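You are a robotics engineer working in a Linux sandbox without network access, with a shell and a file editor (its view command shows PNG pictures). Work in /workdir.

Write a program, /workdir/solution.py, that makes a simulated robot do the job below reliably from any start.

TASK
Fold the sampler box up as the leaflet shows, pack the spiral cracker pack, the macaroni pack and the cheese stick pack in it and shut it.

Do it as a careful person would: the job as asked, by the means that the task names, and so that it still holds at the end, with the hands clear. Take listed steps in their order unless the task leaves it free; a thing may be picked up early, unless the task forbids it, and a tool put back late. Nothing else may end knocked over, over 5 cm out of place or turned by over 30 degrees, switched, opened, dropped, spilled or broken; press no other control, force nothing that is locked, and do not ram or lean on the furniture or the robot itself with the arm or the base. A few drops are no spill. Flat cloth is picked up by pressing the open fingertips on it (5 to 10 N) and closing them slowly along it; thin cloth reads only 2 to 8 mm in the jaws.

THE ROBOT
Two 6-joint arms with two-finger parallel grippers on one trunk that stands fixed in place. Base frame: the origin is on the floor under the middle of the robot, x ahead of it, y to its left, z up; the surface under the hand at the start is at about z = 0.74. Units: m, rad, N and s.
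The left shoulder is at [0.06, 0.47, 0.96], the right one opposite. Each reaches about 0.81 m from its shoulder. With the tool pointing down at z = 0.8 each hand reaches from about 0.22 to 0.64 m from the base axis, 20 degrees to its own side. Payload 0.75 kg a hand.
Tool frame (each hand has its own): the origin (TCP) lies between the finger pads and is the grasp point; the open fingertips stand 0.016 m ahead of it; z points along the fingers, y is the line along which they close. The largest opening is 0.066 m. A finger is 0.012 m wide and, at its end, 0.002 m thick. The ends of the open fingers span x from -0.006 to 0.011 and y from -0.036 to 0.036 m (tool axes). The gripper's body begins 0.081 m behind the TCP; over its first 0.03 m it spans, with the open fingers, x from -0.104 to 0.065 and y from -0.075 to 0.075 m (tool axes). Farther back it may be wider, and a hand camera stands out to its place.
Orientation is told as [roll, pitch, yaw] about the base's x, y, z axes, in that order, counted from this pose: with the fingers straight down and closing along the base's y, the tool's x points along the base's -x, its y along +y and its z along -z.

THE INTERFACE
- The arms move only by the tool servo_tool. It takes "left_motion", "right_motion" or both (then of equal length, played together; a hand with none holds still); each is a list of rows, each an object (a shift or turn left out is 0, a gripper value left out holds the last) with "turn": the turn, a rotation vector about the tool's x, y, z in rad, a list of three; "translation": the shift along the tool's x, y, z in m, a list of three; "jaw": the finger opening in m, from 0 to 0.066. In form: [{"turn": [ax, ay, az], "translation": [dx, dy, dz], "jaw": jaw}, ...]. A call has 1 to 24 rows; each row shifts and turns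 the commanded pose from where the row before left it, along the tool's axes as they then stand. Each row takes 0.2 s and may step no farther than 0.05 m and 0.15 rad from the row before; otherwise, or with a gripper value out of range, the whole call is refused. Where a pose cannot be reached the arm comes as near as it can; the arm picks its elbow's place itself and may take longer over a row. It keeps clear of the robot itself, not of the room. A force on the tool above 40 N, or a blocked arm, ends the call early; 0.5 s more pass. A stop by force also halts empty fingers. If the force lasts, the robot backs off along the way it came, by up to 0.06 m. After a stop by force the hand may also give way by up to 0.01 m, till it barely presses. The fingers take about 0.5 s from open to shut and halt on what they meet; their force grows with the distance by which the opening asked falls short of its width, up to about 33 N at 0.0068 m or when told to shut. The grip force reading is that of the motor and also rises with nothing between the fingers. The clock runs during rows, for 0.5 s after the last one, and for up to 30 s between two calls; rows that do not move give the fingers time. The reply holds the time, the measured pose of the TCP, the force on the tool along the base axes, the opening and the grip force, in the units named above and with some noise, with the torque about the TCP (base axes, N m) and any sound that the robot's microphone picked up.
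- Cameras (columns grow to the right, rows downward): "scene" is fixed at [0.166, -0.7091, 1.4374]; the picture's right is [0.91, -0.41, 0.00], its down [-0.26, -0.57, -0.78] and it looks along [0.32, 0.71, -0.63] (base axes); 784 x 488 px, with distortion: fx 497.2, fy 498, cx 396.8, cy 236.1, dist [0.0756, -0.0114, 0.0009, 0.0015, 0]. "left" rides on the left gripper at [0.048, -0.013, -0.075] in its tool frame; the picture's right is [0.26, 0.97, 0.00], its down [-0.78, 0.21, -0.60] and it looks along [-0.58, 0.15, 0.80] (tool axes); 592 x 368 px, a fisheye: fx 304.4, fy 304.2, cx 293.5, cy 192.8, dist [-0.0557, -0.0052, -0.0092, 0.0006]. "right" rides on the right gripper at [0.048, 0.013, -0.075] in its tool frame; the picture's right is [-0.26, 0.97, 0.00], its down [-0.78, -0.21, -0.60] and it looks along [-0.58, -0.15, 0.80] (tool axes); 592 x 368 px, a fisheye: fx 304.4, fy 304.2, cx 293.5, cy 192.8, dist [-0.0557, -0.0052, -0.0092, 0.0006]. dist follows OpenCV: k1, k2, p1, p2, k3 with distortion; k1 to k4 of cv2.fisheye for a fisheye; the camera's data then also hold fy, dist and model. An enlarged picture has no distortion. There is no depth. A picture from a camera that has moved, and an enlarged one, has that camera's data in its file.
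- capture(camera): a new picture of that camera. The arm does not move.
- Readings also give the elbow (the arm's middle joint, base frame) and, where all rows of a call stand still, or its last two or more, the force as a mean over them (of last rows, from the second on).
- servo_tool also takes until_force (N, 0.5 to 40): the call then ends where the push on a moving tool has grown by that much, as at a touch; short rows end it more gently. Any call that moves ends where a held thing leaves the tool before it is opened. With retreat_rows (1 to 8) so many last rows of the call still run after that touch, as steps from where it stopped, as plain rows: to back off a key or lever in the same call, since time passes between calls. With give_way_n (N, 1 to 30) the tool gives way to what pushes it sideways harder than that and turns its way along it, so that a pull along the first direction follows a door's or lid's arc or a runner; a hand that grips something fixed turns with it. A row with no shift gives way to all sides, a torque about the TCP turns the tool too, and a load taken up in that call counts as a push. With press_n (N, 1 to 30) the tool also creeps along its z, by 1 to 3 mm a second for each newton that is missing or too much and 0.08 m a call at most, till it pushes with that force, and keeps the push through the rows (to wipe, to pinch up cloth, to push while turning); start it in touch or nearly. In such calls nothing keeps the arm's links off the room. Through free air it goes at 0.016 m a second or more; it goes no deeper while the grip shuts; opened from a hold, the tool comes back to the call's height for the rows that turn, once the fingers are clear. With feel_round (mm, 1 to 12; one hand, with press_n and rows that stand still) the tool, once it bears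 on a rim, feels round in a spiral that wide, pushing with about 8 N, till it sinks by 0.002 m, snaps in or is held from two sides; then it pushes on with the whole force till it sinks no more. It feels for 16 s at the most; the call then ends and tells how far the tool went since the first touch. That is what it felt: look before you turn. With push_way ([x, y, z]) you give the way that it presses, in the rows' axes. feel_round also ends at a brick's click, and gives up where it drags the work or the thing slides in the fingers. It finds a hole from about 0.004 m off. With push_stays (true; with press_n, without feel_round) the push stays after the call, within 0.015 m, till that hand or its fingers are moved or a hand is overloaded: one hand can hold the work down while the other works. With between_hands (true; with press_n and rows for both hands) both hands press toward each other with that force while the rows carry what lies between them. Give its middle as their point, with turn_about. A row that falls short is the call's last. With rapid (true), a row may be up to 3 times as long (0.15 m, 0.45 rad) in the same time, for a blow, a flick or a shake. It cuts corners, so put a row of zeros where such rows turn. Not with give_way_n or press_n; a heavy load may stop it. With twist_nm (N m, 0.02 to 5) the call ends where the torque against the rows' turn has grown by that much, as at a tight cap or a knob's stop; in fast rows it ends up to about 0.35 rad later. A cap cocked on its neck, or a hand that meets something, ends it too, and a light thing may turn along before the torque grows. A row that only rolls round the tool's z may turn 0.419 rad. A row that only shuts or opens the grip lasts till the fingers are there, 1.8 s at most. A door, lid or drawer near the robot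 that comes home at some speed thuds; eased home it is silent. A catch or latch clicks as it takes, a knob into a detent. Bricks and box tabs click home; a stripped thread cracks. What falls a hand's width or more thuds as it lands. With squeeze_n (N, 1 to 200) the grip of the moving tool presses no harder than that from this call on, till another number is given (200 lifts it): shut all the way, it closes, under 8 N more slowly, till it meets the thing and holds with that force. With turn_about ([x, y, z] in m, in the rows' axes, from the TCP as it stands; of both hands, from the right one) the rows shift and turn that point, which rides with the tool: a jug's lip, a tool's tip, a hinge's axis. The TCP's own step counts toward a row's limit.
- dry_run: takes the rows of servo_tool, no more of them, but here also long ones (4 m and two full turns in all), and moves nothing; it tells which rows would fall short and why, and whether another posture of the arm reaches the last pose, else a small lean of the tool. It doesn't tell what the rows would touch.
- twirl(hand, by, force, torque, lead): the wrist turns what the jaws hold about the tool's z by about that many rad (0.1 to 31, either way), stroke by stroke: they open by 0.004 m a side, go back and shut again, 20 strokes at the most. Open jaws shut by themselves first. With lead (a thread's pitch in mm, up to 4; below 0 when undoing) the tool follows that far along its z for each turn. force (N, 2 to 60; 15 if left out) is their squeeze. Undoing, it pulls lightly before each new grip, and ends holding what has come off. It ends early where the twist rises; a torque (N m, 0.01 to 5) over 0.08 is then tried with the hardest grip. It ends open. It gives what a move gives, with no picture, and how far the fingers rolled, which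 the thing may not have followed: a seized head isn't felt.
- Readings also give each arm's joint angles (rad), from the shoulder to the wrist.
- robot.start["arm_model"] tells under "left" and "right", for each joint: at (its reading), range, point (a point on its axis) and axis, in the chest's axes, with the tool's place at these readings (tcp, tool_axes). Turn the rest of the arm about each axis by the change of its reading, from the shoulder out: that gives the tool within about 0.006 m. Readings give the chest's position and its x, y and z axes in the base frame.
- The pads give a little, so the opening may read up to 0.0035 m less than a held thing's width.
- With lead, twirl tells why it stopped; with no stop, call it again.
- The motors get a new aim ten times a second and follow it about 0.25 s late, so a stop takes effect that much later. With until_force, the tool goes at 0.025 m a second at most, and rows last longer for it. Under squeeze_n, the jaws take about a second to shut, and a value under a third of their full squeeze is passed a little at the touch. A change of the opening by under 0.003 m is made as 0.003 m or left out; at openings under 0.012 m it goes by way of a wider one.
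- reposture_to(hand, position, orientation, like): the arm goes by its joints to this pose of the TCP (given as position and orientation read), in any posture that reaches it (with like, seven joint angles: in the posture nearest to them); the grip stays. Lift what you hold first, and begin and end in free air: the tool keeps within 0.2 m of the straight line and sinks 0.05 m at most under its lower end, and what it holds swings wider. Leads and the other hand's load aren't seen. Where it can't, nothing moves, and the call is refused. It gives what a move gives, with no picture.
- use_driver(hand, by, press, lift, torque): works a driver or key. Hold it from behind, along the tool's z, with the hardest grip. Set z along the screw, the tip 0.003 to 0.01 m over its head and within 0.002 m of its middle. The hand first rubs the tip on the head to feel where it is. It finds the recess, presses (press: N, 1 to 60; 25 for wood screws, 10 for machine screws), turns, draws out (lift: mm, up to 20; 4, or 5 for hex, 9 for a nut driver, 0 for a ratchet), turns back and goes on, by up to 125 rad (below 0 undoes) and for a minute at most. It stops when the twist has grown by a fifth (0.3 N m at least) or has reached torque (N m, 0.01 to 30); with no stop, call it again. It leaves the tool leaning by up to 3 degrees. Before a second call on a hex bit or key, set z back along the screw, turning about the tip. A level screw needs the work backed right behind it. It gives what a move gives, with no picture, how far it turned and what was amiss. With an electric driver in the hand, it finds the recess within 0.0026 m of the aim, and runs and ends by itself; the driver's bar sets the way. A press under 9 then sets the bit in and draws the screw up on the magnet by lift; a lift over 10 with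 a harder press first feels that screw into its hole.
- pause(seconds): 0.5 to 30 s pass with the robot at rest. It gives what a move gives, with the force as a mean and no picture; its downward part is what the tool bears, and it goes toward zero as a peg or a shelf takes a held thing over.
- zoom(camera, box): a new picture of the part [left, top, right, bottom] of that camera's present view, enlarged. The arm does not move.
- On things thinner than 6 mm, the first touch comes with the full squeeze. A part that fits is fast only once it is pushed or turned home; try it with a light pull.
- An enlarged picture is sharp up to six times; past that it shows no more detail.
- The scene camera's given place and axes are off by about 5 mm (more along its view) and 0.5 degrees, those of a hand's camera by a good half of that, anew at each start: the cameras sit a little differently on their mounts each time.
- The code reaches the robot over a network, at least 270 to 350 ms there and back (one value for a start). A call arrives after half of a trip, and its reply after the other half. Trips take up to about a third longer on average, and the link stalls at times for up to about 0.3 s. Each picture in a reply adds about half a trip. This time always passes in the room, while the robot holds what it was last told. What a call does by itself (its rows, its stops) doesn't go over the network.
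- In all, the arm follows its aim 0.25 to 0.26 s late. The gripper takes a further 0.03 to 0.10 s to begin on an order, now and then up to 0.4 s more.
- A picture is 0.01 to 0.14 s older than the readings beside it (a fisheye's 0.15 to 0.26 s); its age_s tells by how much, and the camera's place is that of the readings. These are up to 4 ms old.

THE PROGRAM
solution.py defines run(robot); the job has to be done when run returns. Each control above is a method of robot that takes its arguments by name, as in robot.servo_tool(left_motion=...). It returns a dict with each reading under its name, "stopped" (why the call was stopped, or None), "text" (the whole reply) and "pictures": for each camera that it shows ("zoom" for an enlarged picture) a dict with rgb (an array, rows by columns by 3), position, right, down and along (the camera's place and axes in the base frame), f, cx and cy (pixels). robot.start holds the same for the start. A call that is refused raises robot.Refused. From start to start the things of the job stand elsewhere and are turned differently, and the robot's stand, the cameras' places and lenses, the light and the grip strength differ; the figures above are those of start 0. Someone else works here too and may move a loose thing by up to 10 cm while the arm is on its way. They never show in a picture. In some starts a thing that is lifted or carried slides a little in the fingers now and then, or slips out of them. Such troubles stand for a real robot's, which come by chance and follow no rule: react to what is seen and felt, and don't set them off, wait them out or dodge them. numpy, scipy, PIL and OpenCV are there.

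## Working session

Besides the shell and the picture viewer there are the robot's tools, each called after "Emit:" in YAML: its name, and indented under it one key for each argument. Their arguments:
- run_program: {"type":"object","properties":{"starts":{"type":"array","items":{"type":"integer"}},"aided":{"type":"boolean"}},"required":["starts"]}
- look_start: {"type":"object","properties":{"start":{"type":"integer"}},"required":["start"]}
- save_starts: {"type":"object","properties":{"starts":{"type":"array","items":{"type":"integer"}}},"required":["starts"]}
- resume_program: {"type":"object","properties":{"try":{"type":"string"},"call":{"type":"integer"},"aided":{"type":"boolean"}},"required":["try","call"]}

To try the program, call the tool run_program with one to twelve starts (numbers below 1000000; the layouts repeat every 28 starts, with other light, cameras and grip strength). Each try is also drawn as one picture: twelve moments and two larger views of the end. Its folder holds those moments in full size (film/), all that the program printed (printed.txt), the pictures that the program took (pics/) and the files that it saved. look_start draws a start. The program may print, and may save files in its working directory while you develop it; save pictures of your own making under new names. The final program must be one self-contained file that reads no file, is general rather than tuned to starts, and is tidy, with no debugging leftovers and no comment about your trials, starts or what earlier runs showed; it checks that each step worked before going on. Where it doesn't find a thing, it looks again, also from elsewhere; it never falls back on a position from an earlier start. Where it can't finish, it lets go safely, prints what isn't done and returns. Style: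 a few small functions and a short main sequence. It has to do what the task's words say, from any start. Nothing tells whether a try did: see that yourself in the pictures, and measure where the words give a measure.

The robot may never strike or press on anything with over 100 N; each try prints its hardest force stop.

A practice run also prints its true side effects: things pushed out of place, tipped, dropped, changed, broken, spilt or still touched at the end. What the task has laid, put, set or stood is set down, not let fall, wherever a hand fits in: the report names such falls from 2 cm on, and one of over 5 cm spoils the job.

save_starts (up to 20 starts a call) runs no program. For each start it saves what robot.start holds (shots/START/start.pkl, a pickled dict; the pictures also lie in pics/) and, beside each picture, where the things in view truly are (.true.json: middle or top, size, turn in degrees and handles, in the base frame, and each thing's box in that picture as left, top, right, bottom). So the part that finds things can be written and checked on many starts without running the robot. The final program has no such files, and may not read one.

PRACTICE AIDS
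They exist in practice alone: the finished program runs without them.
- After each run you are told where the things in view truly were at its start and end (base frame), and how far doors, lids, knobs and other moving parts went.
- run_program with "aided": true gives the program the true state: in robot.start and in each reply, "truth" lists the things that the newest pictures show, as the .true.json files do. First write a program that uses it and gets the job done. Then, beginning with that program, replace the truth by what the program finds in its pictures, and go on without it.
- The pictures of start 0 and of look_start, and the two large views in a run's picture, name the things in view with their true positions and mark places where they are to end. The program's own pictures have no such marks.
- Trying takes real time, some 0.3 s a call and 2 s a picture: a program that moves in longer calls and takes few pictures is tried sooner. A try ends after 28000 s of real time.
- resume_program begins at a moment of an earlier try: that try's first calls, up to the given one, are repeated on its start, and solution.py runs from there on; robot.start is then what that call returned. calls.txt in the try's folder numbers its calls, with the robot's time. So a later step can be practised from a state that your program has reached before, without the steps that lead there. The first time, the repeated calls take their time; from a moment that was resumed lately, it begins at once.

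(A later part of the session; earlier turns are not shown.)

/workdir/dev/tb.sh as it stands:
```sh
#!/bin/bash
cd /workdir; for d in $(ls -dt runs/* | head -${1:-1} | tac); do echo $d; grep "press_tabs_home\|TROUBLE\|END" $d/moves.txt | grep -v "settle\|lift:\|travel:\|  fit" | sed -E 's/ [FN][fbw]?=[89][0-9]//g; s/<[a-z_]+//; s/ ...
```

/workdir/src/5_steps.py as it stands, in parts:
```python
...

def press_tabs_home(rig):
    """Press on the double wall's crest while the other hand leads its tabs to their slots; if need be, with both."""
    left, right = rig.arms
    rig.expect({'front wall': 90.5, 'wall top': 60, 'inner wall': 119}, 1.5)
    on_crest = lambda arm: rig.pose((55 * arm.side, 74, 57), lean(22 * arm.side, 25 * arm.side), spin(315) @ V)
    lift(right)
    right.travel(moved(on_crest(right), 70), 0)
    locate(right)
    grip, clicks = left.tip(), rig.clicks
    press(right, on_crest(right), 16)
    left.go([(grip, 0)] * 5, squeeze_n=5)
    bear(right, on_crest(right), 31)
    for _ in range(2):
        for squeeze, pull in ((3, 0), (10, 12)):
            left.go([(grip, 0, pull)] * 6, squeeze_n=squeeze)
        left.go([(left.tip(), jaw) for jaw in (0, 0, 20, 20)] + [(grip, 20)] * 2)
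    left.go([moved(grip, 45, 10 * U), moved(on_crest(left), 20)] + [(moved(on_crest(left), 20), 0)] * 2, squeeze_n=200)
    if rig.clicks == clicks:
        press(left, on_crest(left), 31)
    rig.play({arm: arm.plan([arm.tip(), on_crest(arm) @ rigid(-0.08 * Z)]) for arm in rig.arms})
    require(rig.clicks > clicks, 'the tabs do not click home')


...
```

```bash
cd /workdir; for s in 263 262; do d=runs/102_start$s; echo $d; grep "press_tabs_home\|TROUBLE\|END" $d/moves.txt | grep -v "settle\|lift:\|travel:\|  fit" | sed -E 's/ [FN][fbw]?=[89][0-9]//g; s/<[a-z_]+//; s/press_tabs_home/pth/; s/ back=-?[0-9]//' | cut -c1-150; done
```

```text
runs/102_start263
327 press:1037 r[-53 72 63] e[2 -2 -1] F[2 2 1] w0.0 g0 | front=91 top=57 inner=122 (388,31,0.1) 
330 pth:1492 l[51 77 30] e[1 -0 -1] F[1 -1 -3] w9.0 g7 | front=90 top=58 inner=120 (388,31,-0.1) 
331 bear:1026 r[-53 73 56] e[2 -1 -1] F[-0 -0 32] w0.0 g0 | front=90 top=68 inner=112 (388,31,-0.8) 
332 pth:1496 l[51 77 30] e[1 -0 -1] F[-1 0 -5] w9.2 g4 | front=90 top=70 inner=110 (388,31,-0.8) 
333 pth:1496 l[50 78 21] e[-1 0 -9] F[5 -5 13] w9.0 g8 | front=90 top=71 inner=109 (388,32,-0.3) 
334 pth:1497 l[50 77 28] e[-0 0 -3] F[3 -2 -3] w19.8 g0 | front=90 top=70 inner=108 (388,32,-0.3) 
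335 pth:1496 l[51 78 29] e[0 0 -2] F[1 -1 -1] w9.2 g17 | front=90 top=70 inner=109 (388,32,-0.3) 
336 pth:1496 l[51 78 28] e[0 1 -3] F[4 -4 20] w9.2 g16 | front=90 top=70 inner=109 (388,32,-0.3) 
337 pth:1497 l[50 78 29] e[-1 1 -2] F[-2 0 -3] w20.0 g0 | front=90 top=70 inner=109 (388,32,-0.3) 
338 pth:1498 l[55 72 75] e[0 -2 -2] F[-1 1 1] w0.0 g26 | front=90 top=70 inner=108 (389,32,-0.1) 
339 press:1037 l[54 74 63] e[-1 -0 -1] F[1 0 3] w0.0 g25 | front=90 top=70 inner=108 (389,32,-0.1) 
341 pth:1501 l[81 103 121] e[-2 -2 -4] F[-0 -1 -3] w0.0 g25 r[-82 41 124] e[0 -1 -1] F[3 7 -1] w0.0 g0 | front=52 top=40 inner=74 (388,29,-0.9) 
  TROUBLE 342 the tabs do not click home pth:1502:1536<lock_front:1550 | front=52 top=40 inner=74
365 press:1037 r[-53 74 66] e[2 0 2] F[-0 2 2] w0.0 g26 | front=90 top=60 inner=119 (389,29,-0.8) 
368 pth:1492 l[50 78 22] e[-0 -1 1] F[4 -4 1] w8.7 g7 | front=90 top=66 inner=114 (389,29,-0.8) 
369 bear:1026 r[-55 73 55] e[0 -1 -2] F[-2 -6 34] w0.0 g26 | front=90 top=68 inner=112 (389,29,-0.8) 
370 pth:1496 l[50 78 20] e[-0 -0 -0] F[4 -4 0] w9.2 g4 | front=90 top=70 inner=110 (389,29,-0.8) 
371 pth:1496 l[47 80 8] e[-3 2 -13] F[2 -4 13] w9.0 g9 | front=90 top=71 inner=109 (390,31,0.1) 
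372 pth:1497 l[48 79 15] e[-2 1 -6] F[2 -3 -3] w19.8 g0 | front=90 top=70 inner=108 (390,31,0.1) 
373 pth:1496 l[48 79 16] e[-2 1 -5] F[3 -3 -1] w10.3 g3 | front=90 top=70 inner=109 (389,30,-0.3) 
374 pth:1496 l[46 80 9] e[-4 1 -12] F[5 -7 13] w10.1 g9 | front=90 top=70 inner=109 (389,31,-0.3) 
375 pth:1497 l[48 79 17] e[-2 0 -4] F[-2 1 -2] w20.0 g0 | front=90 top=70 inner=109 (389,31,-0.3) 
376 pth:1498 l[53 74 75] e[-2 -0 -2] F[-6 4 1] w0.0 g26 | front=90 top=70 inner=108 (389,31,-0.3) 
377 press:1037 l[53 74 61] e[-2 0 -3] F[1 -1 2] w0.0 g26 | front=90 top=70 inner=108 (389,31,-0.3) 
380 pth:1501 l[80 105 121] e[-2 -0 -4] F[-1 1 -2] w0.0 g26 r[-82 43 122] e[1 0 -3] F[3 8 -1] w0.0 g26 | front=52 top=40 inner=74 (389,27,-0.5) 
  TROUBLE 381 the tabs do not click home pth:1502:1536<lock_front:1550 | front=52 top=40 inner=74
404 press:1037 r[-51 74 66] e[4 -0 2] F[1 1 2] w0.2 g0 | front=90 top=60 inner=119 (389,27,-0.6) 
407 pth:1492 l[51 78 22] e[0 1 -0] F[-4 3 -2] w8.3 g24 | front=90 top=62 inner=118 (389,27,-0.6) 
408 bear:1026 r[-56 74 56] e[-1 -0 -1] F[-1 -3 35] w0.0 g0 | front=90 top=62 inner=118 (389,28,-0.6) 
409 pth:1496 l[52 79 21] e[1 2 -1] F[-3 4 -4] w8.3 g24 | front=90 top=63 inner=117 (389,28,-0.6) 
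410 pth:1496 l[52 78 21] e[1 1 -1] F[1 -1 21] w8.5 g25 | front=90 top=70 inner=110 (389,28,-0.6) 
411 pth:1497 l[51 77 22] e[-0 1 -0] F[6 -5 -2] w20.5 g0 | front=90 top=70 inner=108 (389,28,-0.6) 
412 pth:1496 l[49 78 20] e[-2 1 -2] F[3 -2 -0] w9.7 g14 | front=90 top=70 inner=109 (389,28,-0.8) 
413 pth:1496 l[49 78 17] e[-2 1 -5] F[3 -3 19] w9.7 g15 | front=90 top=70 inner=109 (389,28,-0.8) 
414 pth:1497 l[50 76 21] e[-1 -1 -1] F[4 -3 -2] w19.6 g0 | front=90 top=70 inner=109 (389,28,-0.8) 
415 pth:1498 l[53 73 74] e[-2 -1 -3] F[-4 2 1] w0.0 g26 | front=90 top=70 inner=108 (389,28,-0.8) 
416 press:1037 l[53 74 62] e[-2 -0 -2] F[1 -1 2] w0.0 g26 | front=90 top=70 inner=108 (389,28,-0.8) 
420 pth:1501 l[82 105 123] e[-0 -0 -2] F[-0 -0 -3] w0.0 g26 r[-83 43 123] e[-0 1 -2] F[4 7 -2] w0.2 g0 | front=52 top=40 inner=74 (389,23,-1.4) 
  TROUBLE 421 the tabs do not click home pth:1502:1536<lock_front:1550 | front=52 top=40 inner=74
445 press:1037 r[-51 72 64] e[4 -2 0] F[1 1 2] w0.9 g0 | front=90 top=60 inner=119 (389,23,-1.5) 
449 pth:1492 l[51 79 24] e[0 -0 -0] F[1 -1 -1] w8.3 g20 | front=90 top=61 inner=118 (389,23,-1.5) 
450 bear:1026 r[-54 75 57] e[1 1 -0] F[-1 -5 33] w0.0 g0 | front=90 top=61 inner=118 (389,23,-1.7) 
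451 pth:1496 l[51 78 24] e[-0 -0 -0] F[2 -1 -3] w8.3 g20 | front=90 top=64 inner=116 (389,23,-1.7) 
452 pth:1496 l[52 79 22] e[1 0 -2] F[5 -5 23] w8.5 g20 | front=90 top=71 inner=110 (389,23,-1.7) 
453 pth:1497 l[52 79 23] e[1 0 -1] F[1 -0 -3] w20.5 g0 | front=90 top=72 inner=107 (389,23,-1.7) 
454 pth:1496 l[51 80 24] e[-0 1 0] F[-3 3 -0] w8.7 g13 | front=90 top=81 inner=100 (389,23,-1.5) : click, click
455 pth:1496 l[50 80 19] e[-1 1 -5] F[4 -4 18] w9.0 g13 | front=90 top=94 inner=86 (389,23,-1.5) 
456 pth:1497 l[50 79 19] e[-2 0 -5] F[2 -2 -3] w19.8 g0 | front=90 top=94 inner=86 (389,23,-1.5) 
457 pth:1498 l[54 73 75] e[-1 -1 -2] F[-4 2 1] w0.0 g26 | front=90 top=95 inner=86 (389,23,-1.5) 
458 pth:1501 l[81 104 120] e[-2 -1 -5] F[-2 -1 -3] w0.0 g26 r[-82 42 124] e[0 -0 -1] F[3 8 -2] w0.9 g0 | front=90 top=93 inner=86 (389,23,-1.5) 
END @724 t=1653 real=1468 front=90 top=93 inner=87 flap=87 (416,32,-1.5)
runs/102_start262
303 press:1037 r[-52 72 61] e[3 -2 -3] F[1 1 2] w0.0 g26 | front=91 top=58 inner=122 (387,35,1.3) 
309 pth:1492 l[48 77 29] e[1 1 0] F[-0 -0 -5] w8.7 g7 | front=90 top=60 inner=120 (387,35,1.2) 
310 bear:1026 r[-54 73 56] e[1 -1 -1] F[-3 -9 33] w0.0 g26 | front=90 top=68 inner=112 (388,36,1.6) 
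311 pth:1496 l[48 76 30] e[1 0 0] F[1 -1 -5] w9.3 g5 | front=90 top=70 inner=110 (387,36,1.2) 
312 pth:1496 l[46 77 22] e[-1 1 -7] F[1 -3 13] w9.0 g9 | front=90 top=71 inner=109 (388,36,1.6) 
313 pth:1497 l[45 78 23] e[-3 2 -6] F[6 -5 -2] w19.8 g0 | front=90 top=70 inner=108 (388,36,1.6) 
314 pth:1496 l[44 78 23] e[-3 2 -6] F[7 -6 -1] w9.9 g4 | front=90 top=70 inner=109 (388,37,2.1) 
315 pth:1496 l[44 78 20] e[-3 2 -9] F[1 -2 14] w9.6 g9 | front=90 top=70 inner=109 (388,37,2.1) 
316 pth:1497 l[47 77 26] e[-0 1 -3] F[2 -2 -3] w19.5 g0 | front=90 top=70 inner=109 (388,37,2.1) 
317 pth:1498 l[55 75 78] e[-0 1 1] F[-6 4 1] w0.0 g23 | front=90 top=70 inner=109 (388,37,2.1) 
318 press:1037 l[54 74 62] e[-1 0 -2] F[1 -1 2] w0.0 g22 | front=90 top=70 inner=108 (388,37,2.1) 
320 pth:1501 l[83 107 121] e[1 1 -4] F[-0 -0 -3] w0.0 g23 r[-83 43 126] e[-0 1 1] F[3 7 -1] w0.0 g26 | front=52 top=39 inner=74 (389,35,1.7) 
  TROUBLE 321 the tabs do not click home pth:1502:1536<lock_front:1550 | front=52 top=39 inner=74
346 press:1037 r[-57 72 61] e[-2 -2 -3] F[-0 1 2] w0.0 g26 | front=90 top=60 inner=120 (389,36,1.5) 
351 pth:1492 l[49 78 23] e[1 1 0] F[-4 4 -2] w8.1 g25 | front=90 top=61 inner=118 (389,36,1.7) 
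352 bear:1026 r[-54 75 56] e[1 1 -1] F[-4 -5 38] w0.0 g26 | front=90 top=63 inner=117 (389,36,1.5) 
353 pth:1496 l[49 79 24] e[1 1 1] F[-4 5 -5] w9.3 g4 | front=90 top=70 inner=110 (389,36,1.3) 
354 pth:1496 l[48 79 13] e[-0 2 -10] F[2 -2 14] w9.0 g9 | front=90 top=71 inner=109 (389,37,1.6) 
  STOP 355 pth:1497 stopped in row 3 (right hand): the force on the tool passed its limit at 42 N (the readings are from after the stop); the commande
355 pth:1497 l[48 79 13] e[0 0 0] F[1 -0 2] w9.0 g9 | front=90 top=71 inner=109 (390,37,1.7) 
  TROUBLE 356 stopped in row 3 (right hand): the force on the tool passed its limit at 42 N (the readings are from after the stop); the commanded pose
390 press:1037 r[-55 74 65] e[0 -0 1] F[1 1 3] w0.0 g24 | front=90 top=60 inner=119 (388,31,2.1) 
392 pth:1492 l[49 77 23] e[-0 1 -0] F[-3 2 -3] w8.4 g18 | front=90 top=62 inner=118 (388,31,2.0) 
393 bear:1026 r[-54 73 56] e[1 -1 -1] F[0 -2 32] w0.0 g25 | front=90 top=63 inner=117 (388,32,2.2) 
394 pth:1496 l[50 76 24] e[1 0 0] F[-2 1 -5] w8.4 g18 | front=90 top=66 inner=114 (388,32,2.2) 
395 pth:1496 l[49 76 20] e[0 1 -3] F[2 -2 18] w8.7 g19 | front=90 top=91 inner=90 (388,32,2.2) : click, click stops so far: 1
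396 pth:1497 l[48 74 23] e[-0 -2 -0] F[-1 -0 -1] w19.5 g0 | front=90 top=93 inner=87 (388,32,2.2) 
397 pth:1496 l[50 76 24] e[1 -0 0] F[0 -0 -1] w8.7 g17 | front=90 top=94 inner=87 (388,31,1.7) 
398 pth:1496 l[50 76 23] e[1 -0 -0] F[0 0 23] w8.7 g17 | front=90 top=94 inner=87 (388,31,1.7) 
399 pth:1497 l[48 76 21] e[-1 -0 -2] F[5 -5 -2] w19.8 g0 | front=90 top=94 inner=86 (388,31,1.7) 
400 pth:1498 l[54 72 76] e[-1 -2 -1] F[-2 2 2] w0.0 g26 | front=90 top=94 inner=86 (388,31,1.7) 
401 pth:1501 l[80 104 119] e[-2 -2 -6] F[-0 -0 -3] w0.0 g26 r[-80 43 126] e[2 1 1] F[4 7 -2] w0.0 g24 | front=90 top=93 inner=86 (388,31,1.7) 
  TROUBLE 560 the macaroni pack slipped out of the fingers carry:1283:1395 | front=90 top=92 inner=87 flap=57
END @659 t=1427 real=1355 front=90 top=92 inner=87 flap=85 (402,33,1.8)
```

View /workdir/pics/ends_102.png

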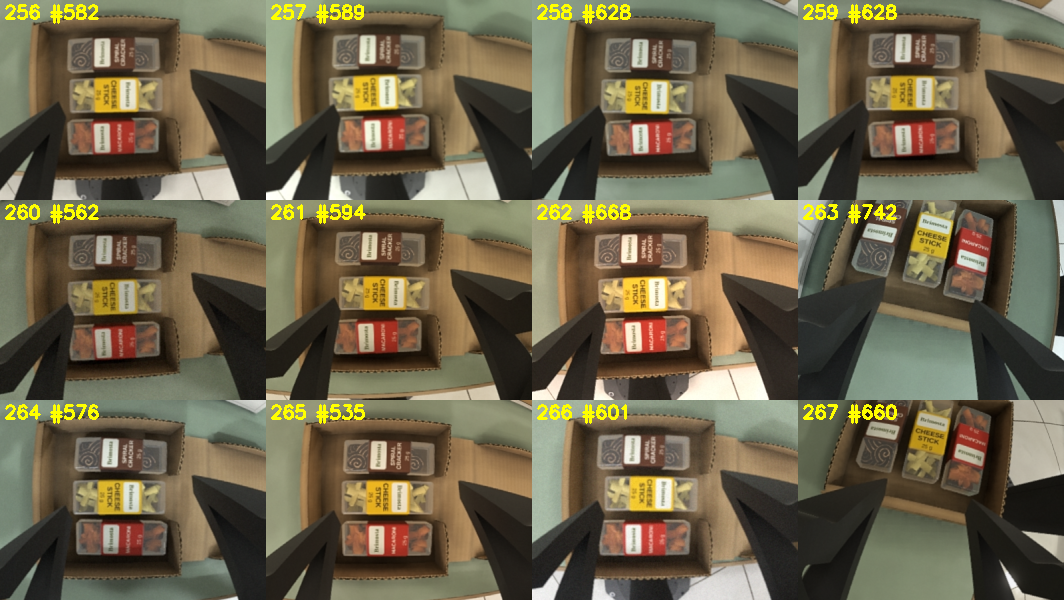

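```bash
cd /workdir; for r in 07[0-9] 08[0-9] 09[0-9] 10[0-9]; do :; done; for r in $(ls runs | cut -d_ -f1 | sort -u | tail -45); do n=$(ls -d runs/${r}_* | wc -l); if [ $n -ge 6 ]; then t=$(cat runs/${r}_*/printed.txt | grep -c "tabs do not\|tabs"); t2=$(cat runs/${r}_*/log.txt 2>/dev/null | grep -c "TROUBLE.*\(press_tabs\|roll_inner\)"); echo "$r n=$n printed=$t log=$t2"; fi; done; grep -n "def attempt\|def run" -A28 src/5_steps.py | tail -90
```

```text
063 n=8 printed=0 log=0
064 n=6 printed=0 log=1
074 n=8 printed=0 log=0
075 n=12 printed=0 log=3
076 n=12 printed=0 log=0
077 n=12 printed=0 log=0
078 n=12 printed=0 log=0
081 n=12 printed=0 log=3
084 n=12 printed=0 log=2
093 n=12 printed=0 log=4
102 n=12 printed=0 log=7
506:def run(robot):
507-    rig, to_do = Rig(robot), list(STEPS)
508-    try:
509-        while to_do:
510-            persist(rig, *to_do[0][1:])
511-            del to_do[0]
512-        print('The box is folded, packed and shut.')
513-    except (Trouble, robot.Refused) as trouble:
514-        print(f'Stopped: {trouble}. Not done:', '; '.join(what for what, *_ in to_do))
515-    with suppress(Trouble, robot.Refused):
516-        withdraw(rig)
```

```bash
cd /workdir; cat src/1_model.py | sed -n 1,110p; grep -n "def press_tabs_home" -A28 dev/src_093/5_steps.py; grep -n "def press_tabs_home" -A28 dev/solution_077.py
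```

```text
"""Fold the sampler box up as its leaflet shows, pack the three snack packs in it and shut it.

Poses are 4x4 matrices in metres; a hand's pose is that of its fingertips.  Points on the box and jaw openings
are in millimetres and crease angles in degrees.  In the box's frame u runs across it, away from the robot,
v toward its front wall and z up.

Card springs back to about 0.6 of the angle it was held at, so every wall is bent well past upright.  The lid has
no catch: its flap is left springy and holds it shut from inside the front wall.
"""
from contextlib import suppress

import cv2
import numpy as np
from numpy import radians
from numpy.linalg import inv, norm
from scipy.spatial.distance import cdist
from scipy.spatial.transform import Rotation

TABLE = 0.74
TIP = 0.016
U, V, Z = np.eye(3)
DOWN = np.diag([-1.0, 1.0, -1.0])


class Trouble(Exception):
    """A step did not come out as it should."""


def require(condition, trouble):
    if not condition:
        raise Trouble(trouble)


# ---------------------------------------------------------------------------------------------- geometry

def vec(*values):
    return np.array(values, float)


def unit(v):
    return v / norm(v)


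def polar(degrees):
    return vec(np.cos(radians(degrees)), np.sin(radians(degrees)))


def rotation(turn):
    return cv2.Rodrigues(np.asarray(turn, float))[0]


def spin(degrees):
    return rotation(Z * radians(degrees))


def lean(u=0, v=0):
    """The fingers' direction when the wrist leans by these angles toward +u and +v."""
    return unit(vec(-np.tan(radians(u)), -np.tan(radians(v)), -1))


def axes(z, y):
    y = unit(y - z * (y @ z))
    return np.column_stack([np.cross(y, z), y, z])


def rigid(position, R=np.eye(3)):
    T = np.eye(4)
    T[:3, :3], T[:3, 3] = R, position
    return T


def about(point, turn):
    R = rotation(turn)
    return rigid(point - R @ point, R)


def apply(T, points):
    return np.asarray(points) @ T[:3, :3].T + T[:3, 3]


def gap(T, S):
    """The shift and turn that lead from pose S to pose T."""
    return np.r_[T[:3, 3] - S[:3, 3], Rotation.from_matrix(T[:3, :3] @ S[:3, :3].T).as_rotvec()]


def nudge(T, step):
    return rigid(T[:3, 3] + step[:3], rotation(step[3:]) @ T[:3, :3])


def moved(T, z, along=vec(0, 0, 0)):
    """Pose T raised by z and shifted by along, in millimetres."""
    return rigid(T[:3, 3] + (along + z * Z) / 1000, T[:3, :3])


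def lying(place, height=0.0):
    """The pose of a thing that lies on the table at place = (x, y, yaw in radians)."""
    return rigid(vec(place[0], place[1], TABLE + height), rotation(Z * place[2]))


def grid(*ranges):
    return np.stack(np.meshgrid(*ranges, indexing='ij'), -1).astype(float)


# ---------------------------------------------------------------------------------------------- the things

def mirrored(outline):
    return [(-u, v) for u, v in outline[::-1]]


def symmetric(half):
262:def press_tabs_home(rig):
263-    """Press on the crest of the double wall while the hand that grips it works it down, till its tabs are home."""
264-    left, right = rig.arms
265-    rig.expect({'front wall': 90.5, 'wall top': 60, 'inner wall': 119}, 1.5)
266-    on_crest, clicks = lambda: rig.pose((-55, 74, 57), lean(-22, -25), spin(315) @ V), rig.clicks
267-    lift(right)
268-    right.travel(moved(on_crest(), 70), 0)
269-    locate(right)
270-    crest, grip = on_crest(), left.tip()
271-    press(right, crest, 16)
272-    left.go([(grip, 0)] * 5, squeeze_n=5)
273-    bear(right, crest, 31)
274-    for _ in range(6):
275-        clicked = rig.clicks > clicks
276-        for squeeze, pull in ((3, 0), (10, 12), (200, 17)):
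277-            left.go([(grip, 0, pull)] * 6, squeeze_n=squeeze)
278-        left.go([(left.tip(), jaw) for jaw in (0, 0, 15, 15)] + [(grip, 15)] * 2)
279-        if clicked:
280-            break
281-    right.go([right.tip(), crest @ rigid(-0.09 * Z)])
282-    require(rig.clicks > clicks, 'the tabs do not click home')
283-
284-
285-def roll_inner_wall(rig):
286-    """Roll the inner wall over the ears, squeeze the double wall and lock it with its tabs."""
287-    arm = rig.left
288-    bring_box(rig, inset=0.065, toward=0.4, slack=1.3)
289-    hold(rig.right, -112, 25)
290-
1437:def press_tabs_home(rig):
1438-    """Press on the crest of the double wall while the hand that grips it works it down, till its tabs are home."""
1439-    left, right = rig.arms
1440-    rig.expect({'front wall': 90.5, 'wall top': 60, 'inner wall': 119}, 1.5)
1441-    on_crest, clicks = lambda: rig.pose((-55, 74, 57), lean(-22, -25), spin(315) @ V), rig.clicks
1442-    lift(right)
1443-    right.travel(moved(on_crest(), 70), 0)
1444-    locate(right)
1445-    crest, grip = on_crest(), left.tip()
1446-    press(right, crest, 16)
1447-    left.go([(grip, 0)] * 5, squeeze_n=5)
1448-    bear(right, crest, 31)
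1449-    for _ in range(6):
1450-        clicked = rig.clicks > clicks
1451-        for squeeze, pull in ((3, 0), (10, 12), (200, 17)):
1452-            left.go([(grip, 0, pull)] * 6, squeeze_n=squeeze)
1453-        left.go([(left.tip(), 15)] * 2 + [(grip, 15)] * 2)
1454-        if clicked:
1455-            break
1456-    right.go([right.tip(), crest @ rigid(-0.09 * Z)])
1457-    require(rig.clicks > clicks, 'the tabs do not click home')
1458-
1459-
1460-def roll_inner_wall(rig):
1461-    """Roll the inner wall over the ears, squeeze the double wall and lock it with its tabs."""
1462-    arm = rig.left
1463-    bring_box(rig, inset=0.065, toward=0.4, slack=1.3)
1464-    hold(rig.right, -112, 25)
1465-
```

```bash
cd /workdir; sed -n 110,196p src/1_model.py; grep -n "def persist" -A22 src/*.py; sed -n 470,505p src/5_steps.py
```

```text
def symmetric(half):
    return half + mirrored(half)


SIDE = [(86.5, -78.4), (138, -78.4), (138, 78.4), (86.5, 78.4)]
FRONT_EAR = [(89.5, 78.4), (136.1, 78.4), (136.1, 117.3), (126, 138), (89.5, 138)]
BACK_EAR = [(89.5, -137), (126, -137), (136.1, -117), (136.1, -78.4), (89.5, -78.4)]
WING = [(82.6, -279.3), (125.3, -262.8), (125.3, -186.3), (119, -173.3), (112, -161.2), (103, -149.8),
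        (91, -140.6), (82.6, -139.5)]
INNER = [(83.3, 139.5), (80.4, 188.4), (64, 188.4), (63, 191.4), (31, 191.4), (30, 188.4)]
PANELS = {  # parent, a point on the crease, the crease's axis, counter-clockwise outline on the flat blank
    'base': (None, (0, 0), (1, 0), symmetric([(86.5, -81.5), (86.5, 81.5)])),
    'far side': ('base', (86.5, 0), (0, -1), SIDE),
    'near side': ('base', (-86.5, 0), (0, 1), mirrored(SIDE)),
    'far front ear': ('far side', (0, 78.4), (1, 0), FRONT_EAR),
    'near front ear': ('near side', (0, 78.4), (1, 0), mirrored(FRONT_EAR)),
    'far back ear': ('far side', (0, -78.4), (-1, 0), BACK_EAR),
    'near back ear': ('near side', (0, -78.4), (-1, 0), mirrored(BACK_EAR)),
    'front wall': ('base', (0, 81.5), (1, 0), symmetric([(86.5, 81.5), (86.5, 132.5)])),
    'wall top': ('front wall', (0, 132.5), (1, 0), symmetric([(83.3, 132.5), (83.3, 139.5)])),
    'inner wall': ('wall top', (0, 139.5), (1, 0), symmetric(INNER)),
    'back wall': ('base', (0, -81.5), (-1, 0), symmetric([(86.5, -132.5), (86.5, -81.5)])),
    'lid': ('back wall', (0, -132.5), (-1, 0), symmetric([(82.6, -286), (82.6, -132.5)])),
    'far wing': ('lid', (82, 0), (0, -1), WING),
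    'near wing': ('lid', (-82, 0), (0, 1), mirrored(WING)),
    'flap': ('lid', (0, -285.6), (-1, 0), symmetric([(65.5, -328.5), (77.4, -286)])),
}
CREASES = list(PANELS)[1:]
OUTWARD = {'far': 1, 'near': -1}
WORK_Y = 0.034  # where both hands reach every crease
PACK_V = -9
LABELS = {  # each label's chroma less the table's, how far it may be off, and how bright it may be
    'spiral cracker pack': ((0.5, -0.12), 0.16, 0.6),
    'macaroni pack': ((1.15, -0.05), 0.42, 0.8),
    'cheese stick pack': ((0.3, -1.25), 0.5, 2.5),
}
FACES = {'label': (38, 28), 'side': (28, 38), 'bottom': (38, 28)}  # a pack's width and height with that face up
PACK_POINTS = grid(np.linspace(-19, 19, 3), np.linspace(-52, 52, 7), [0, 28]).reshape(-1, 3) / 1000


def chain(name):
    """A panel and the panels that it hangs on."""
    return [name] + chain(PANELS[name][0]) if name else []


def folded(name, angles):
    """The transform that takes a panel's points from the flat blank to the folded box."""
    parent, point, axis, _ = PANELS[name]
    if parent is None:
        return np.eye(4)
    return folded(parent, angles) @ about(vec(*point, 1.5), vec(*axis, 0) * radians(angles.get(name, 0)))


def panel_point(name, angles, *point):
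    return apply(folded(name, angles), vec(*point))


def rim(outline, spacing=5):
    """Points all round an outline with their outward normals, and which of them lie clear of its corners."""
    points, normals, clear = [], [], []
    for a, b in zip(np.array(outline), np.roll(outline, -1, 0)):
        length, (tu, tv) = norm(b - a), unit(b - a)
        for d in np.linspace(0, length, int(length / spacing) + 1, endpoint=False):
            points.append((a[0] + tu * d, a[1] + tv * d, 0))
            normals.append((tv, -tu, 0))
            clear.append(3 < d < length - 3)
    return np.array(points), np.array(normals), np.array(clear)


RIMS = {name: rim(panel[3]) for name, panel in PANELS.items()}


def panel_pose(place, angles, name):
    """The transform from a panel's points on the flat blank (mm) to the room (m)."""
    return lying(place) @ np.diag([0.001, 0.001, 0.001, 1]) @ folded(name, angles)


def box_points(place, angles):
    """Points spread over all panels."""
    spread = []
    for name, (points, _, _) in RIMS.items():
        middle = points.mean(0)
        rings = [middle + (points[::every] - middle) * size for size, every in ((1, 2), (0.7, 4), (0.35, 8))]
        spread.append(apply(panel_pose(place, angles, name), np.vstack(rings) + 3 * Z))
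    return np.vstack(spread)


src/5_steps.py:477:def persist(rig, step, *arguments):
src/5_steps.py-478-    """Try a step till it has worked, letting go and looking afresh after each failure."""
src/5_steps.py-479-    for attempt in range(6):
src/5_steps.py-480-        try:
src/5_steps.py-481-            if attempt:
src/5_steps.py-482-                withdraw(rig)
src/5_steps.py-483-            if attempt and step is not survey:
src/5_steps.py-484-                inspect(rig.left)
src/5_steps.py-485-            return step(rig, *arguments)
src/5_steps.py-486-        except Trouble:
src/5_steps.py-487-            if attempt == 5:
src/5_steps.py-488-                raise
src/5_steps.py-489-
src/5_steps.py-490-
src/5_steps.py-491-STEPS = [
src/5_steps.py-492-    ('find the blank', survey),
src/5_steps.py-493-    ('find the packs', find_packs),
src/5_steps.py-494-    *[(f'fold the {end} side up', fold_side, end) for end in OUTWARD],
src/5_steps.py-495-    *[(f'fold the {end} {wall} ear in', fold_ear, end, wall) for wall in ('front', 'back') for end in OUTWARD],
src/5_steps.py-496-    ('raise the front wall', raise_front),
src/5_steps.py-497-    ('roll the inner wall over', lock_front),
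src/5_steps.py-498-    ('fold the back wall and the flap', fold_back_and_flap),
src/5_steps.py-499-    *[(f'fold the {end} wing in', fold_wing, end) for end in OUTWARD],
        here = arm.tip()
        if here[2, 3] < 0.96:
            arm.go([here] + [(here, min(66, arm.width + 20) if arm.holds is None else None)] * 4)
            arm.go([here @ rigid(-0.04 * Z)])
        park(arm)


def persist(rig, step, *arguments):
    """Try a step till it has worked, letting go and looking afresh after each failure."""
    for attempt in range(6):
        try:
            if attempt:
                withdraw(rig)
            if attempt and step is not survey:
                inspect(rig.left)
            return step(rig, *arguments)
        except Trouble:
            if attempt == 5:
                raise


STEPS = [
    ('find the blank', survey),
    ('find the packs', find_packs),
    *[(f'fold the {end} side up', fold_side, end) for end in OUTWARD],
    *[(f'fold the {end} {wall} ear in', fold_ear, end, wall) for wall in ('front', 'back') for end in OUTWARD],
    ('raise the front wall', raise_front),
    ('roll the inner wall over', lock_front),
    ('fold the back wall and the flap', fold_back_and_flap),
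    *[(f'fold the {end} wing in', fold_wing, end) for end in OUTWARD],
    *[(f'put the {name} in', put_in, name, slot) for name, slot in zip(LABELS, (1, -1, 0))],
    ('raise the lid', raise_lid),
    ('shut the lid', shut_lid),
]
```

```bash
cd /workdir; cat src/2_robot.py
```

```text
# ---------------------------------------------------------------------------------------------- the robot

STIFFNESS = vec(90, 165, 185, 60, 135, 28)
STICTION = vec(4.2, 10.8, 8.7, 4, 3, 5) / 1000
JOINTS = [0, 1, 3, 4, 5, 6]
HAND_BODY = [((-22, -75, -125), (22, 75, -91)), ((20, -30, -112), (66, 30, -80)),
             ((-108, -25, -160), (0, 25, -107)), ((-32, -30, -230), (32, 30, -125))]
BLOCK_POINTS = grid([0, 0.5, 1], np.linspace(0, 1, 5), [0, 1]).reshape(-1, 3)


class Arm:
    """One arm: its kinematics, corrected by calibration, and its moves."""

    def __init__(self, rig, name, start):
        model, chest = start['arm_model'][name], np.array(start['chest position'])
        self.rig, self.name, self.side = rig, name, 1 if name == 'left' else -1
        self.zero = np.array(model['at'])[JOINTS]
        self.limits = (np.array(model['range'])[JOINTS] + (0.05, -0.05)).T
        self.limits[0, 2] = 0.3  # the elbow stays bent
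        self.points = np.array(model['point'])[JOINTS] + chest
        self.axes = np.array([unit(np.array(model['axis'][j])) for j in JOINTS])
        self.tool = rigid(model['tcp'] + chest, Rotation.from_matrix(np.transpose(model['tool_axes'])).as_matrix())
        self.errors = np.zeros(18)  # joint offsets, the pose of the arm's foot, the pose of its camera
        self.holds = self.load = None  # where it pins the box; points of the pack that it carries
        self.read(start)
        self.restart(self.q, np.zeros(3))

    @property
    def other(self):
        return self.rig.right if self.side > 0 else self.rig.left

    def read(self, reply):
        value = lambda key: reply[f'{self.name}_{key}']
        self.q = np.array(value('joint angles'))[JOINTS]
        self.reading = rigid(value('position'), Rotation.from_euler('xyz', value('orientation')).as_matrix() @ DOWN)
        self.force = np.array(reply.get(f'{self.name}_mean force', value('ft_force')))
        self.width, self.grip = 1000 * value('gripper_width'), value('grasp_force')

    def restart(self, aim, push, strain=0):
        """Take the present readings, with that strain in the joints, as the state that the robot now commands."""
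        self.sent, self.aim, self.push = self.q + strain, aim, push
        self.command = self.forward(self.sent)[0] @ inv(self.forward(self.q)[0]) @ self.reading
        self.bias, self.heading = np.zeros((2, 6))

    def strain(self, q, force):
        """How far beyond q the soft joints have to be aimed for the fingertips to push with that force."""
        T, joint_axes, joint_points = self.forward(q, self.errors)
        return np.cross(joint_axes, apply(T, TIP * Z) - joint_points) @ force / STIFFNESS

    def forward(self, q, errors=None):
        """The TCP's pose and the joints' axes and points: as read, or with errors as they truly are."""
        R, t, joint_axes, joint_points = np.eye(3), np.zeros(3), [], []
        if errors is not None:
            q, R = q + errors[:6], rotation(errors[9:12])
            t = self.points[1] - R @ self.points[1] + errors[6:9]
        for axis, point, angle in zip(self.axes, self.points, q - self.zero):
            joint_axes.append(R @ axis)
            joint_points.append(R @ point + t)
            turn = rotation(axis * angle)
            t, R = t + R @ (point - turn @ point), R @ turn
        return rigid(t, R) @ self.tool, np.array(joint_axes), np.array(joint_points)

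    def tip(self, q=None):
        return self.forward(self.q if q is None else q, self.errors)[0] @ rigid(TIP * Z)

    def inverse(self, T, q, weight=0.2):
        """Joint angles near q for the fingertip pose T, and the shift and turn by which they miss it."""
        weights = np.repeat([1, weight], 3)
        for _ in range(40):
            S, joint_axes, joint_points = self.forward(q, self.errors)
            tip = apply(S, TIP * Z)
            miss = np.r_[T[:3, 3] - tip, cv2.Rodrigues(T[:3, :3] @ S[:3, :3].T)[0].ravel()]
            J = (np.c_[np.cross(joint_axes, tip - joint_points), joint_axes] * weights).T
            solve = lambda J: np.linalg.solve(J.T @ J + 2e-5 * np.eye(6), J.T @ (miss * weights))
            step = solve(J)
            step = solve(J * ~((q <= self.limits[0]) & (step < 0) | (q >= self.limits[1]) & (step > 0)))
            if np.abs(step).max() < 2e-4:
                break
            q = np.clip(q + step * min(1, 0.4 / np.abs(step).max()), *self.limits)
        return q, miss

    def posture(self, T):
        """Joint angles for T with the wrist unflipped, or None."""
        if norm(apply(T, -0.2 * Z) - self.points[1]) < 0.66:
            for roll in (0, -2, 2):
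                q, miss = self.inverse(T, vec(0.7, 0.6, 1.4, 0, 0.9, roll))
                if norm(miss) < 0.003 and q[4] > 0:
                    return q
        return None

    def at_ease(self, T, room=0.012, jaw=66, things=None):
        """Joint angles for T if it lies well within reach and has that much room, or None."""
        q = self.posture(T)
        if q is None or not 0.45 < q[2] < 2.5 or q[4] < 0.3 or abs(q[3]) > 1.5 or abs(q[5]) > 2.8:
            return None
        return q if self.clearance(q, jaw, things) > room else None

    def blocks(self, jaw):
        """Low and high corners of blocks that enclose the hand, in the fingertips' frame."""
        blocks = HAND_BODY + ([] if self.load is None else [(1000 * self.load.min(0), 1000 * self.load.max(0))])
        for depth in (10, 30, 50, 70, 90):
            x, y = min(5 + 0.27 * depth, 25), jaw / 2 + min(2 + 0.4 * depth, 26)
            blocks.append(((-x, -y, -depth), (x, y, min(0, 20 - depth))))
        return np.array(blocks) / 1000

    def body(self, q, jaw):
        """Points on the hand, points along the forearm, and a function for the hand's distance from points."""
        T, _, joints = self.forward(q, self.errors)
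        T = T @ rigid(TIP * Z)
        low, high = self.blocks(jaw).transpose(1, 0, 2)

        def distance(points):
            local = apply(inv(T), points)[:, None]
            return norm(np.maximum(0, np.maximum(low - local, local - high)), axis=2).min()

        hand = apply(T, (low[:, None] + BLOCK_POINTS * (high - low)[:, None]).reshape(-1, 3))
        return hand, np.linspace(joints[2], joints[4], 8), distance

    def clearance(self, q, jaw=66, things=None):
        """The arm's distance from the room, the robot's stand, the other arm and, if given, the table and things."""
        hand, forearm, distance = self.body(q, jaw)
        other_hand, other_forearm, other_distance = self.other.body(self.other.q, self.other.width)
        gaps = [self.rig.room(hand).min(), self.rig.room(forearm).min() - 0.04,
                np.maximum(hand[:, 0] - 0.185, hand[:, 2] - 0.84).min(),
                distance(other_hand) - 0.008, other_distance(hand) - 0.008,
                distance(other_forearm) - 0.043, other_distance(forearm) - 0.043,
                norm(forearm[:, None] - other_forearm, axis=2).min() - 0.078]
        if things is not None:
            gaps += [distance(things), hand[:, 2].min() - TABLE - 0.02]
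        return min(gaps)

    def between(self, start, end):
        """Joint rows from start to end, each short enough for one row of servo_tool."""
        count = 1
        while True:
            rows = np.linspace(start, end, count + 1)
            poses = [self.forward(q)[0] for q in rows]
            steps = np.array([gap(a, b) for a, b in zip(poses, poses[1:])])
            excess = max(norm(steps[:, :3], axis=1).max() / 0.032, norm(steps[:, 3:], axis=1).max() / 0.115,
                         np.abs(end - start).max() / count / 0.2)
            if excess <= 1:
                return list(rows[1:])
            count = max(count + 1, int(count * excess))

    def plan(self, way, step=28):
        """Joint rows along straight lines through way points: a pose, (pose, jaw) or (pose, jaw, force).

        The force is a vector, or a number for straight down.
        """
        q, S, push, rows = self.aim, self.tip(self.aim), self.push, []
        for point in way:
            T, jaw, force = (point, None, 0) if isinstance(point, np.ndarray) else (*point, 0)[:3]
            force, leg = -force * Z if np.isscalar(force) else force, gap(T, S)
            count = int(np.ceil(max(1, norm(leg[:3]) * 1000 / step, norm(leg[3:]) / 0.11, norm(force - push) / 10)))
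            for share in np.arange(1, count + 1) / count:
                q, miss = self.inverse(nudge(S, leg * share), q, 0.04)
                require(norm(miss[3:]) < 0.15, f'a pose is out of the {self.name} arm\'s reach')
                rows.append((q + self.bias + self.strain(q, push + (force - push) * share), jaw))
            S, push = T, force
        self.aim, self.push = q, push
        return rows

    def row(self, q, jaw):
        """The servo_tool row to q, overshot by each joint's friction."""
        self.heading = np.clip(self.heading + (q - self.sent) / 0.002, -1, 1)
        T = self.forward(q + STICTION * self.heading)[0]
        step = gap(inv(self.command) @ T, np.eye(4))
        step /= max(1, norm(step[:3]) / 0.049, norm(step[3:]) / 0.148)
        self.command, self.sent = self.command @ nudge(np.eye(4), step), q
        row = {'translation': step[:3].tolist(), 'turn': step[3:].tolist()}
        return row if jaw is None else {**row, 'jaw': float(jaw) / 1000}

    def go(self, way, step=28, **options):
        self.rig.play({self: self.plan(way, step)}, **options)

    def travel(self, T, jaw=None):
        """Move through free air to T, by that one of a few routes which keeps best clear of everything."""
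        end, things, up, routes = self.posture(T), self.rig.things(), vec(0, -0.35, 0.2, 0, 0.15, 0), []
        require(end is not None, f'a pose is out of the {self.name} arm\'s reach')
        for via in ([], [(self.aim + end) / 2 + 0.6 * up], *([self.aim + k * up, end + k * up] for k in (0.6, 1.3, 2))):
            corners = [self.aim, *via, end]
            rows = sum((self.between(a, b) for a, b in zip(corners, corners[1:])), [])
            risk = sum(max(0, 0.02 - self.clearance(q, max(self.width, jaw or 0), things)) ** 2 for q in rows[:-1])
            routes.append((risk + 2e-6 * len(rows), rows))
            if risk < 1e-5:
                break
        rows = min(routes, key=lambda route: route[0])[1]
        self.aim, self.push = end, np.zeros(3)
        self.rig.play({self: [(q + self.bias, jaw) for q in rows + rows[-1:]]})
        self.bias = self.bias + 0.3 * np.clip(self.aim - self.q, -0.04, 0.04)

    def settle(self, within=1.2):
        """Correct the command till the readings agree with the aim."""
        for _ in range(3):
            miss = gap(self.tip(self.aim), self.tip())
            if norm(miss[:3]) * 1000 < within and norm(miss[3:]) < 0.015:
                break
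            change = 0.8 * np.clip(self.aim - self.q, -0.04, 0.04)
            self.bias = self.bias + change
            self.rig.play({self: [(self.sent + change, None)]})


class Rig:
    """The robot and what it knows of the table, the box and the packs."""

    def __init__(self, robot):
        self.robot, self.clicks = robot, 0
        self.left, self.right = self.arms = [Arm(self, name, robot.start) for name in ('left', 'right')]
        self.colours = {}  # the table's colour in each camera
        self.edge = self.ends = self.leaflet = None  # the table's near edge and ends; the leaflet's foot and ends
        self.place, self.angles, self.doubts = None, dict.fromkeys(CREASES, 0.0), dict.fromkeys(CREASES, 0.0)
        self.packs, self.packed, self.dropped = {}, set(), set()

    @property
    def box(self):
        return lying(self.place)

    def pose(self, point, z, y, jaw=0):
        """The hand pose in the box's frame that has the finger on the +y side at point."""
        R = axes(z, y)
        return self.box @ rigid((vec(*point) - R[:, 1] * jaw / 2) / 1000, R)

    def expect(self, angles, doubt=40):
        """Note the angles at which creases should now come to rest, and by how much they may be off.

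        With a doubt of 1 they are measured anew only if the box cannot be made out, with 0 never.
        """
        self.angles.update(angles)
        self.doubts.update(dict.fromkeys(angles, doubt))

    def things(self):
        return np.vstack([box_points(self.place, self.angles)] + [apply(T, PACK_POINTS) for T in self.packs.values()])

    def room(self, points):
        """How far points lie from the leaflet and from the wall behind the table."""
        x, y, z = points.T
        foot, right, left = self.leaflet
        sheet = np.maximum(foot - 0.005 + 0.25 * np.minimum(z - TABLE, 0.35) - x, np.maximum(y - left, right - y))
        return np.minimum(sheet, self.edge + 0.435 - x)

    def take(self, reply):
        self.clicks += reply['text'].count('click')
        for arm in self.arms:
            arm.read(reply)
        return reply

    def pause(self, seconds):
        self.take(self.robot.pause(seconds=seconds))

    def play(self, plans, **options):
        """Send each arm's joint rows, together."""
        rows = {}
        for arm, plan in plans.items():
            starts = [arm.sent] + [q for q, _ in plan]
            rows[arm] = [(p, jaw) for start, (q, jaw) in zip(starts, plan) for p in arm.between(start, q)]
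        count = max(map(len, rows.values()))
        rows = {arm: plan + plan[-1:] * (count - len(plan)) for arm, plan in rows.items()}
        for first in range(0, count, 24):
            motion = {f'{arm.name}_motion': [arm.row(*r) for r in plan[first:first + 24]] for arm, plan in rows.items()}
            reply = self.take(self.robot.servo_tool(**motion, **options))
            stopped = reply['stopped']
            if stopped and 'left the tool' in stopped:
                done = first + int(stopped.split('row ')[1].split()[0]) - 1
                for arm in self.arms:
                    rows[arm] = [(q - arm.bias, jaw) for q, jaw in rows.get(arm, [])[done:] or [(arm.sent, None)]]
                    arm.restart(arm.aim, arm.push)
                return self.play(rows, **options)
            let_up = any(arm.force[2] < 6 < -arm.push[2] for arm in self.arms if arm not in rows)
            if stopped or let_up or 'short' in reply['text']:
                for arm in self.arms if stopped or let_up else rows:
                    push = np.zeros(3) if stopped else -arm.force
                    arm.restart(arm.q, push, arm.strain(arm.q, push))
                raise Trouble(stopped or ('a hand has lost its hold' if let_up else 'an arm fell short of its pose'))
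```

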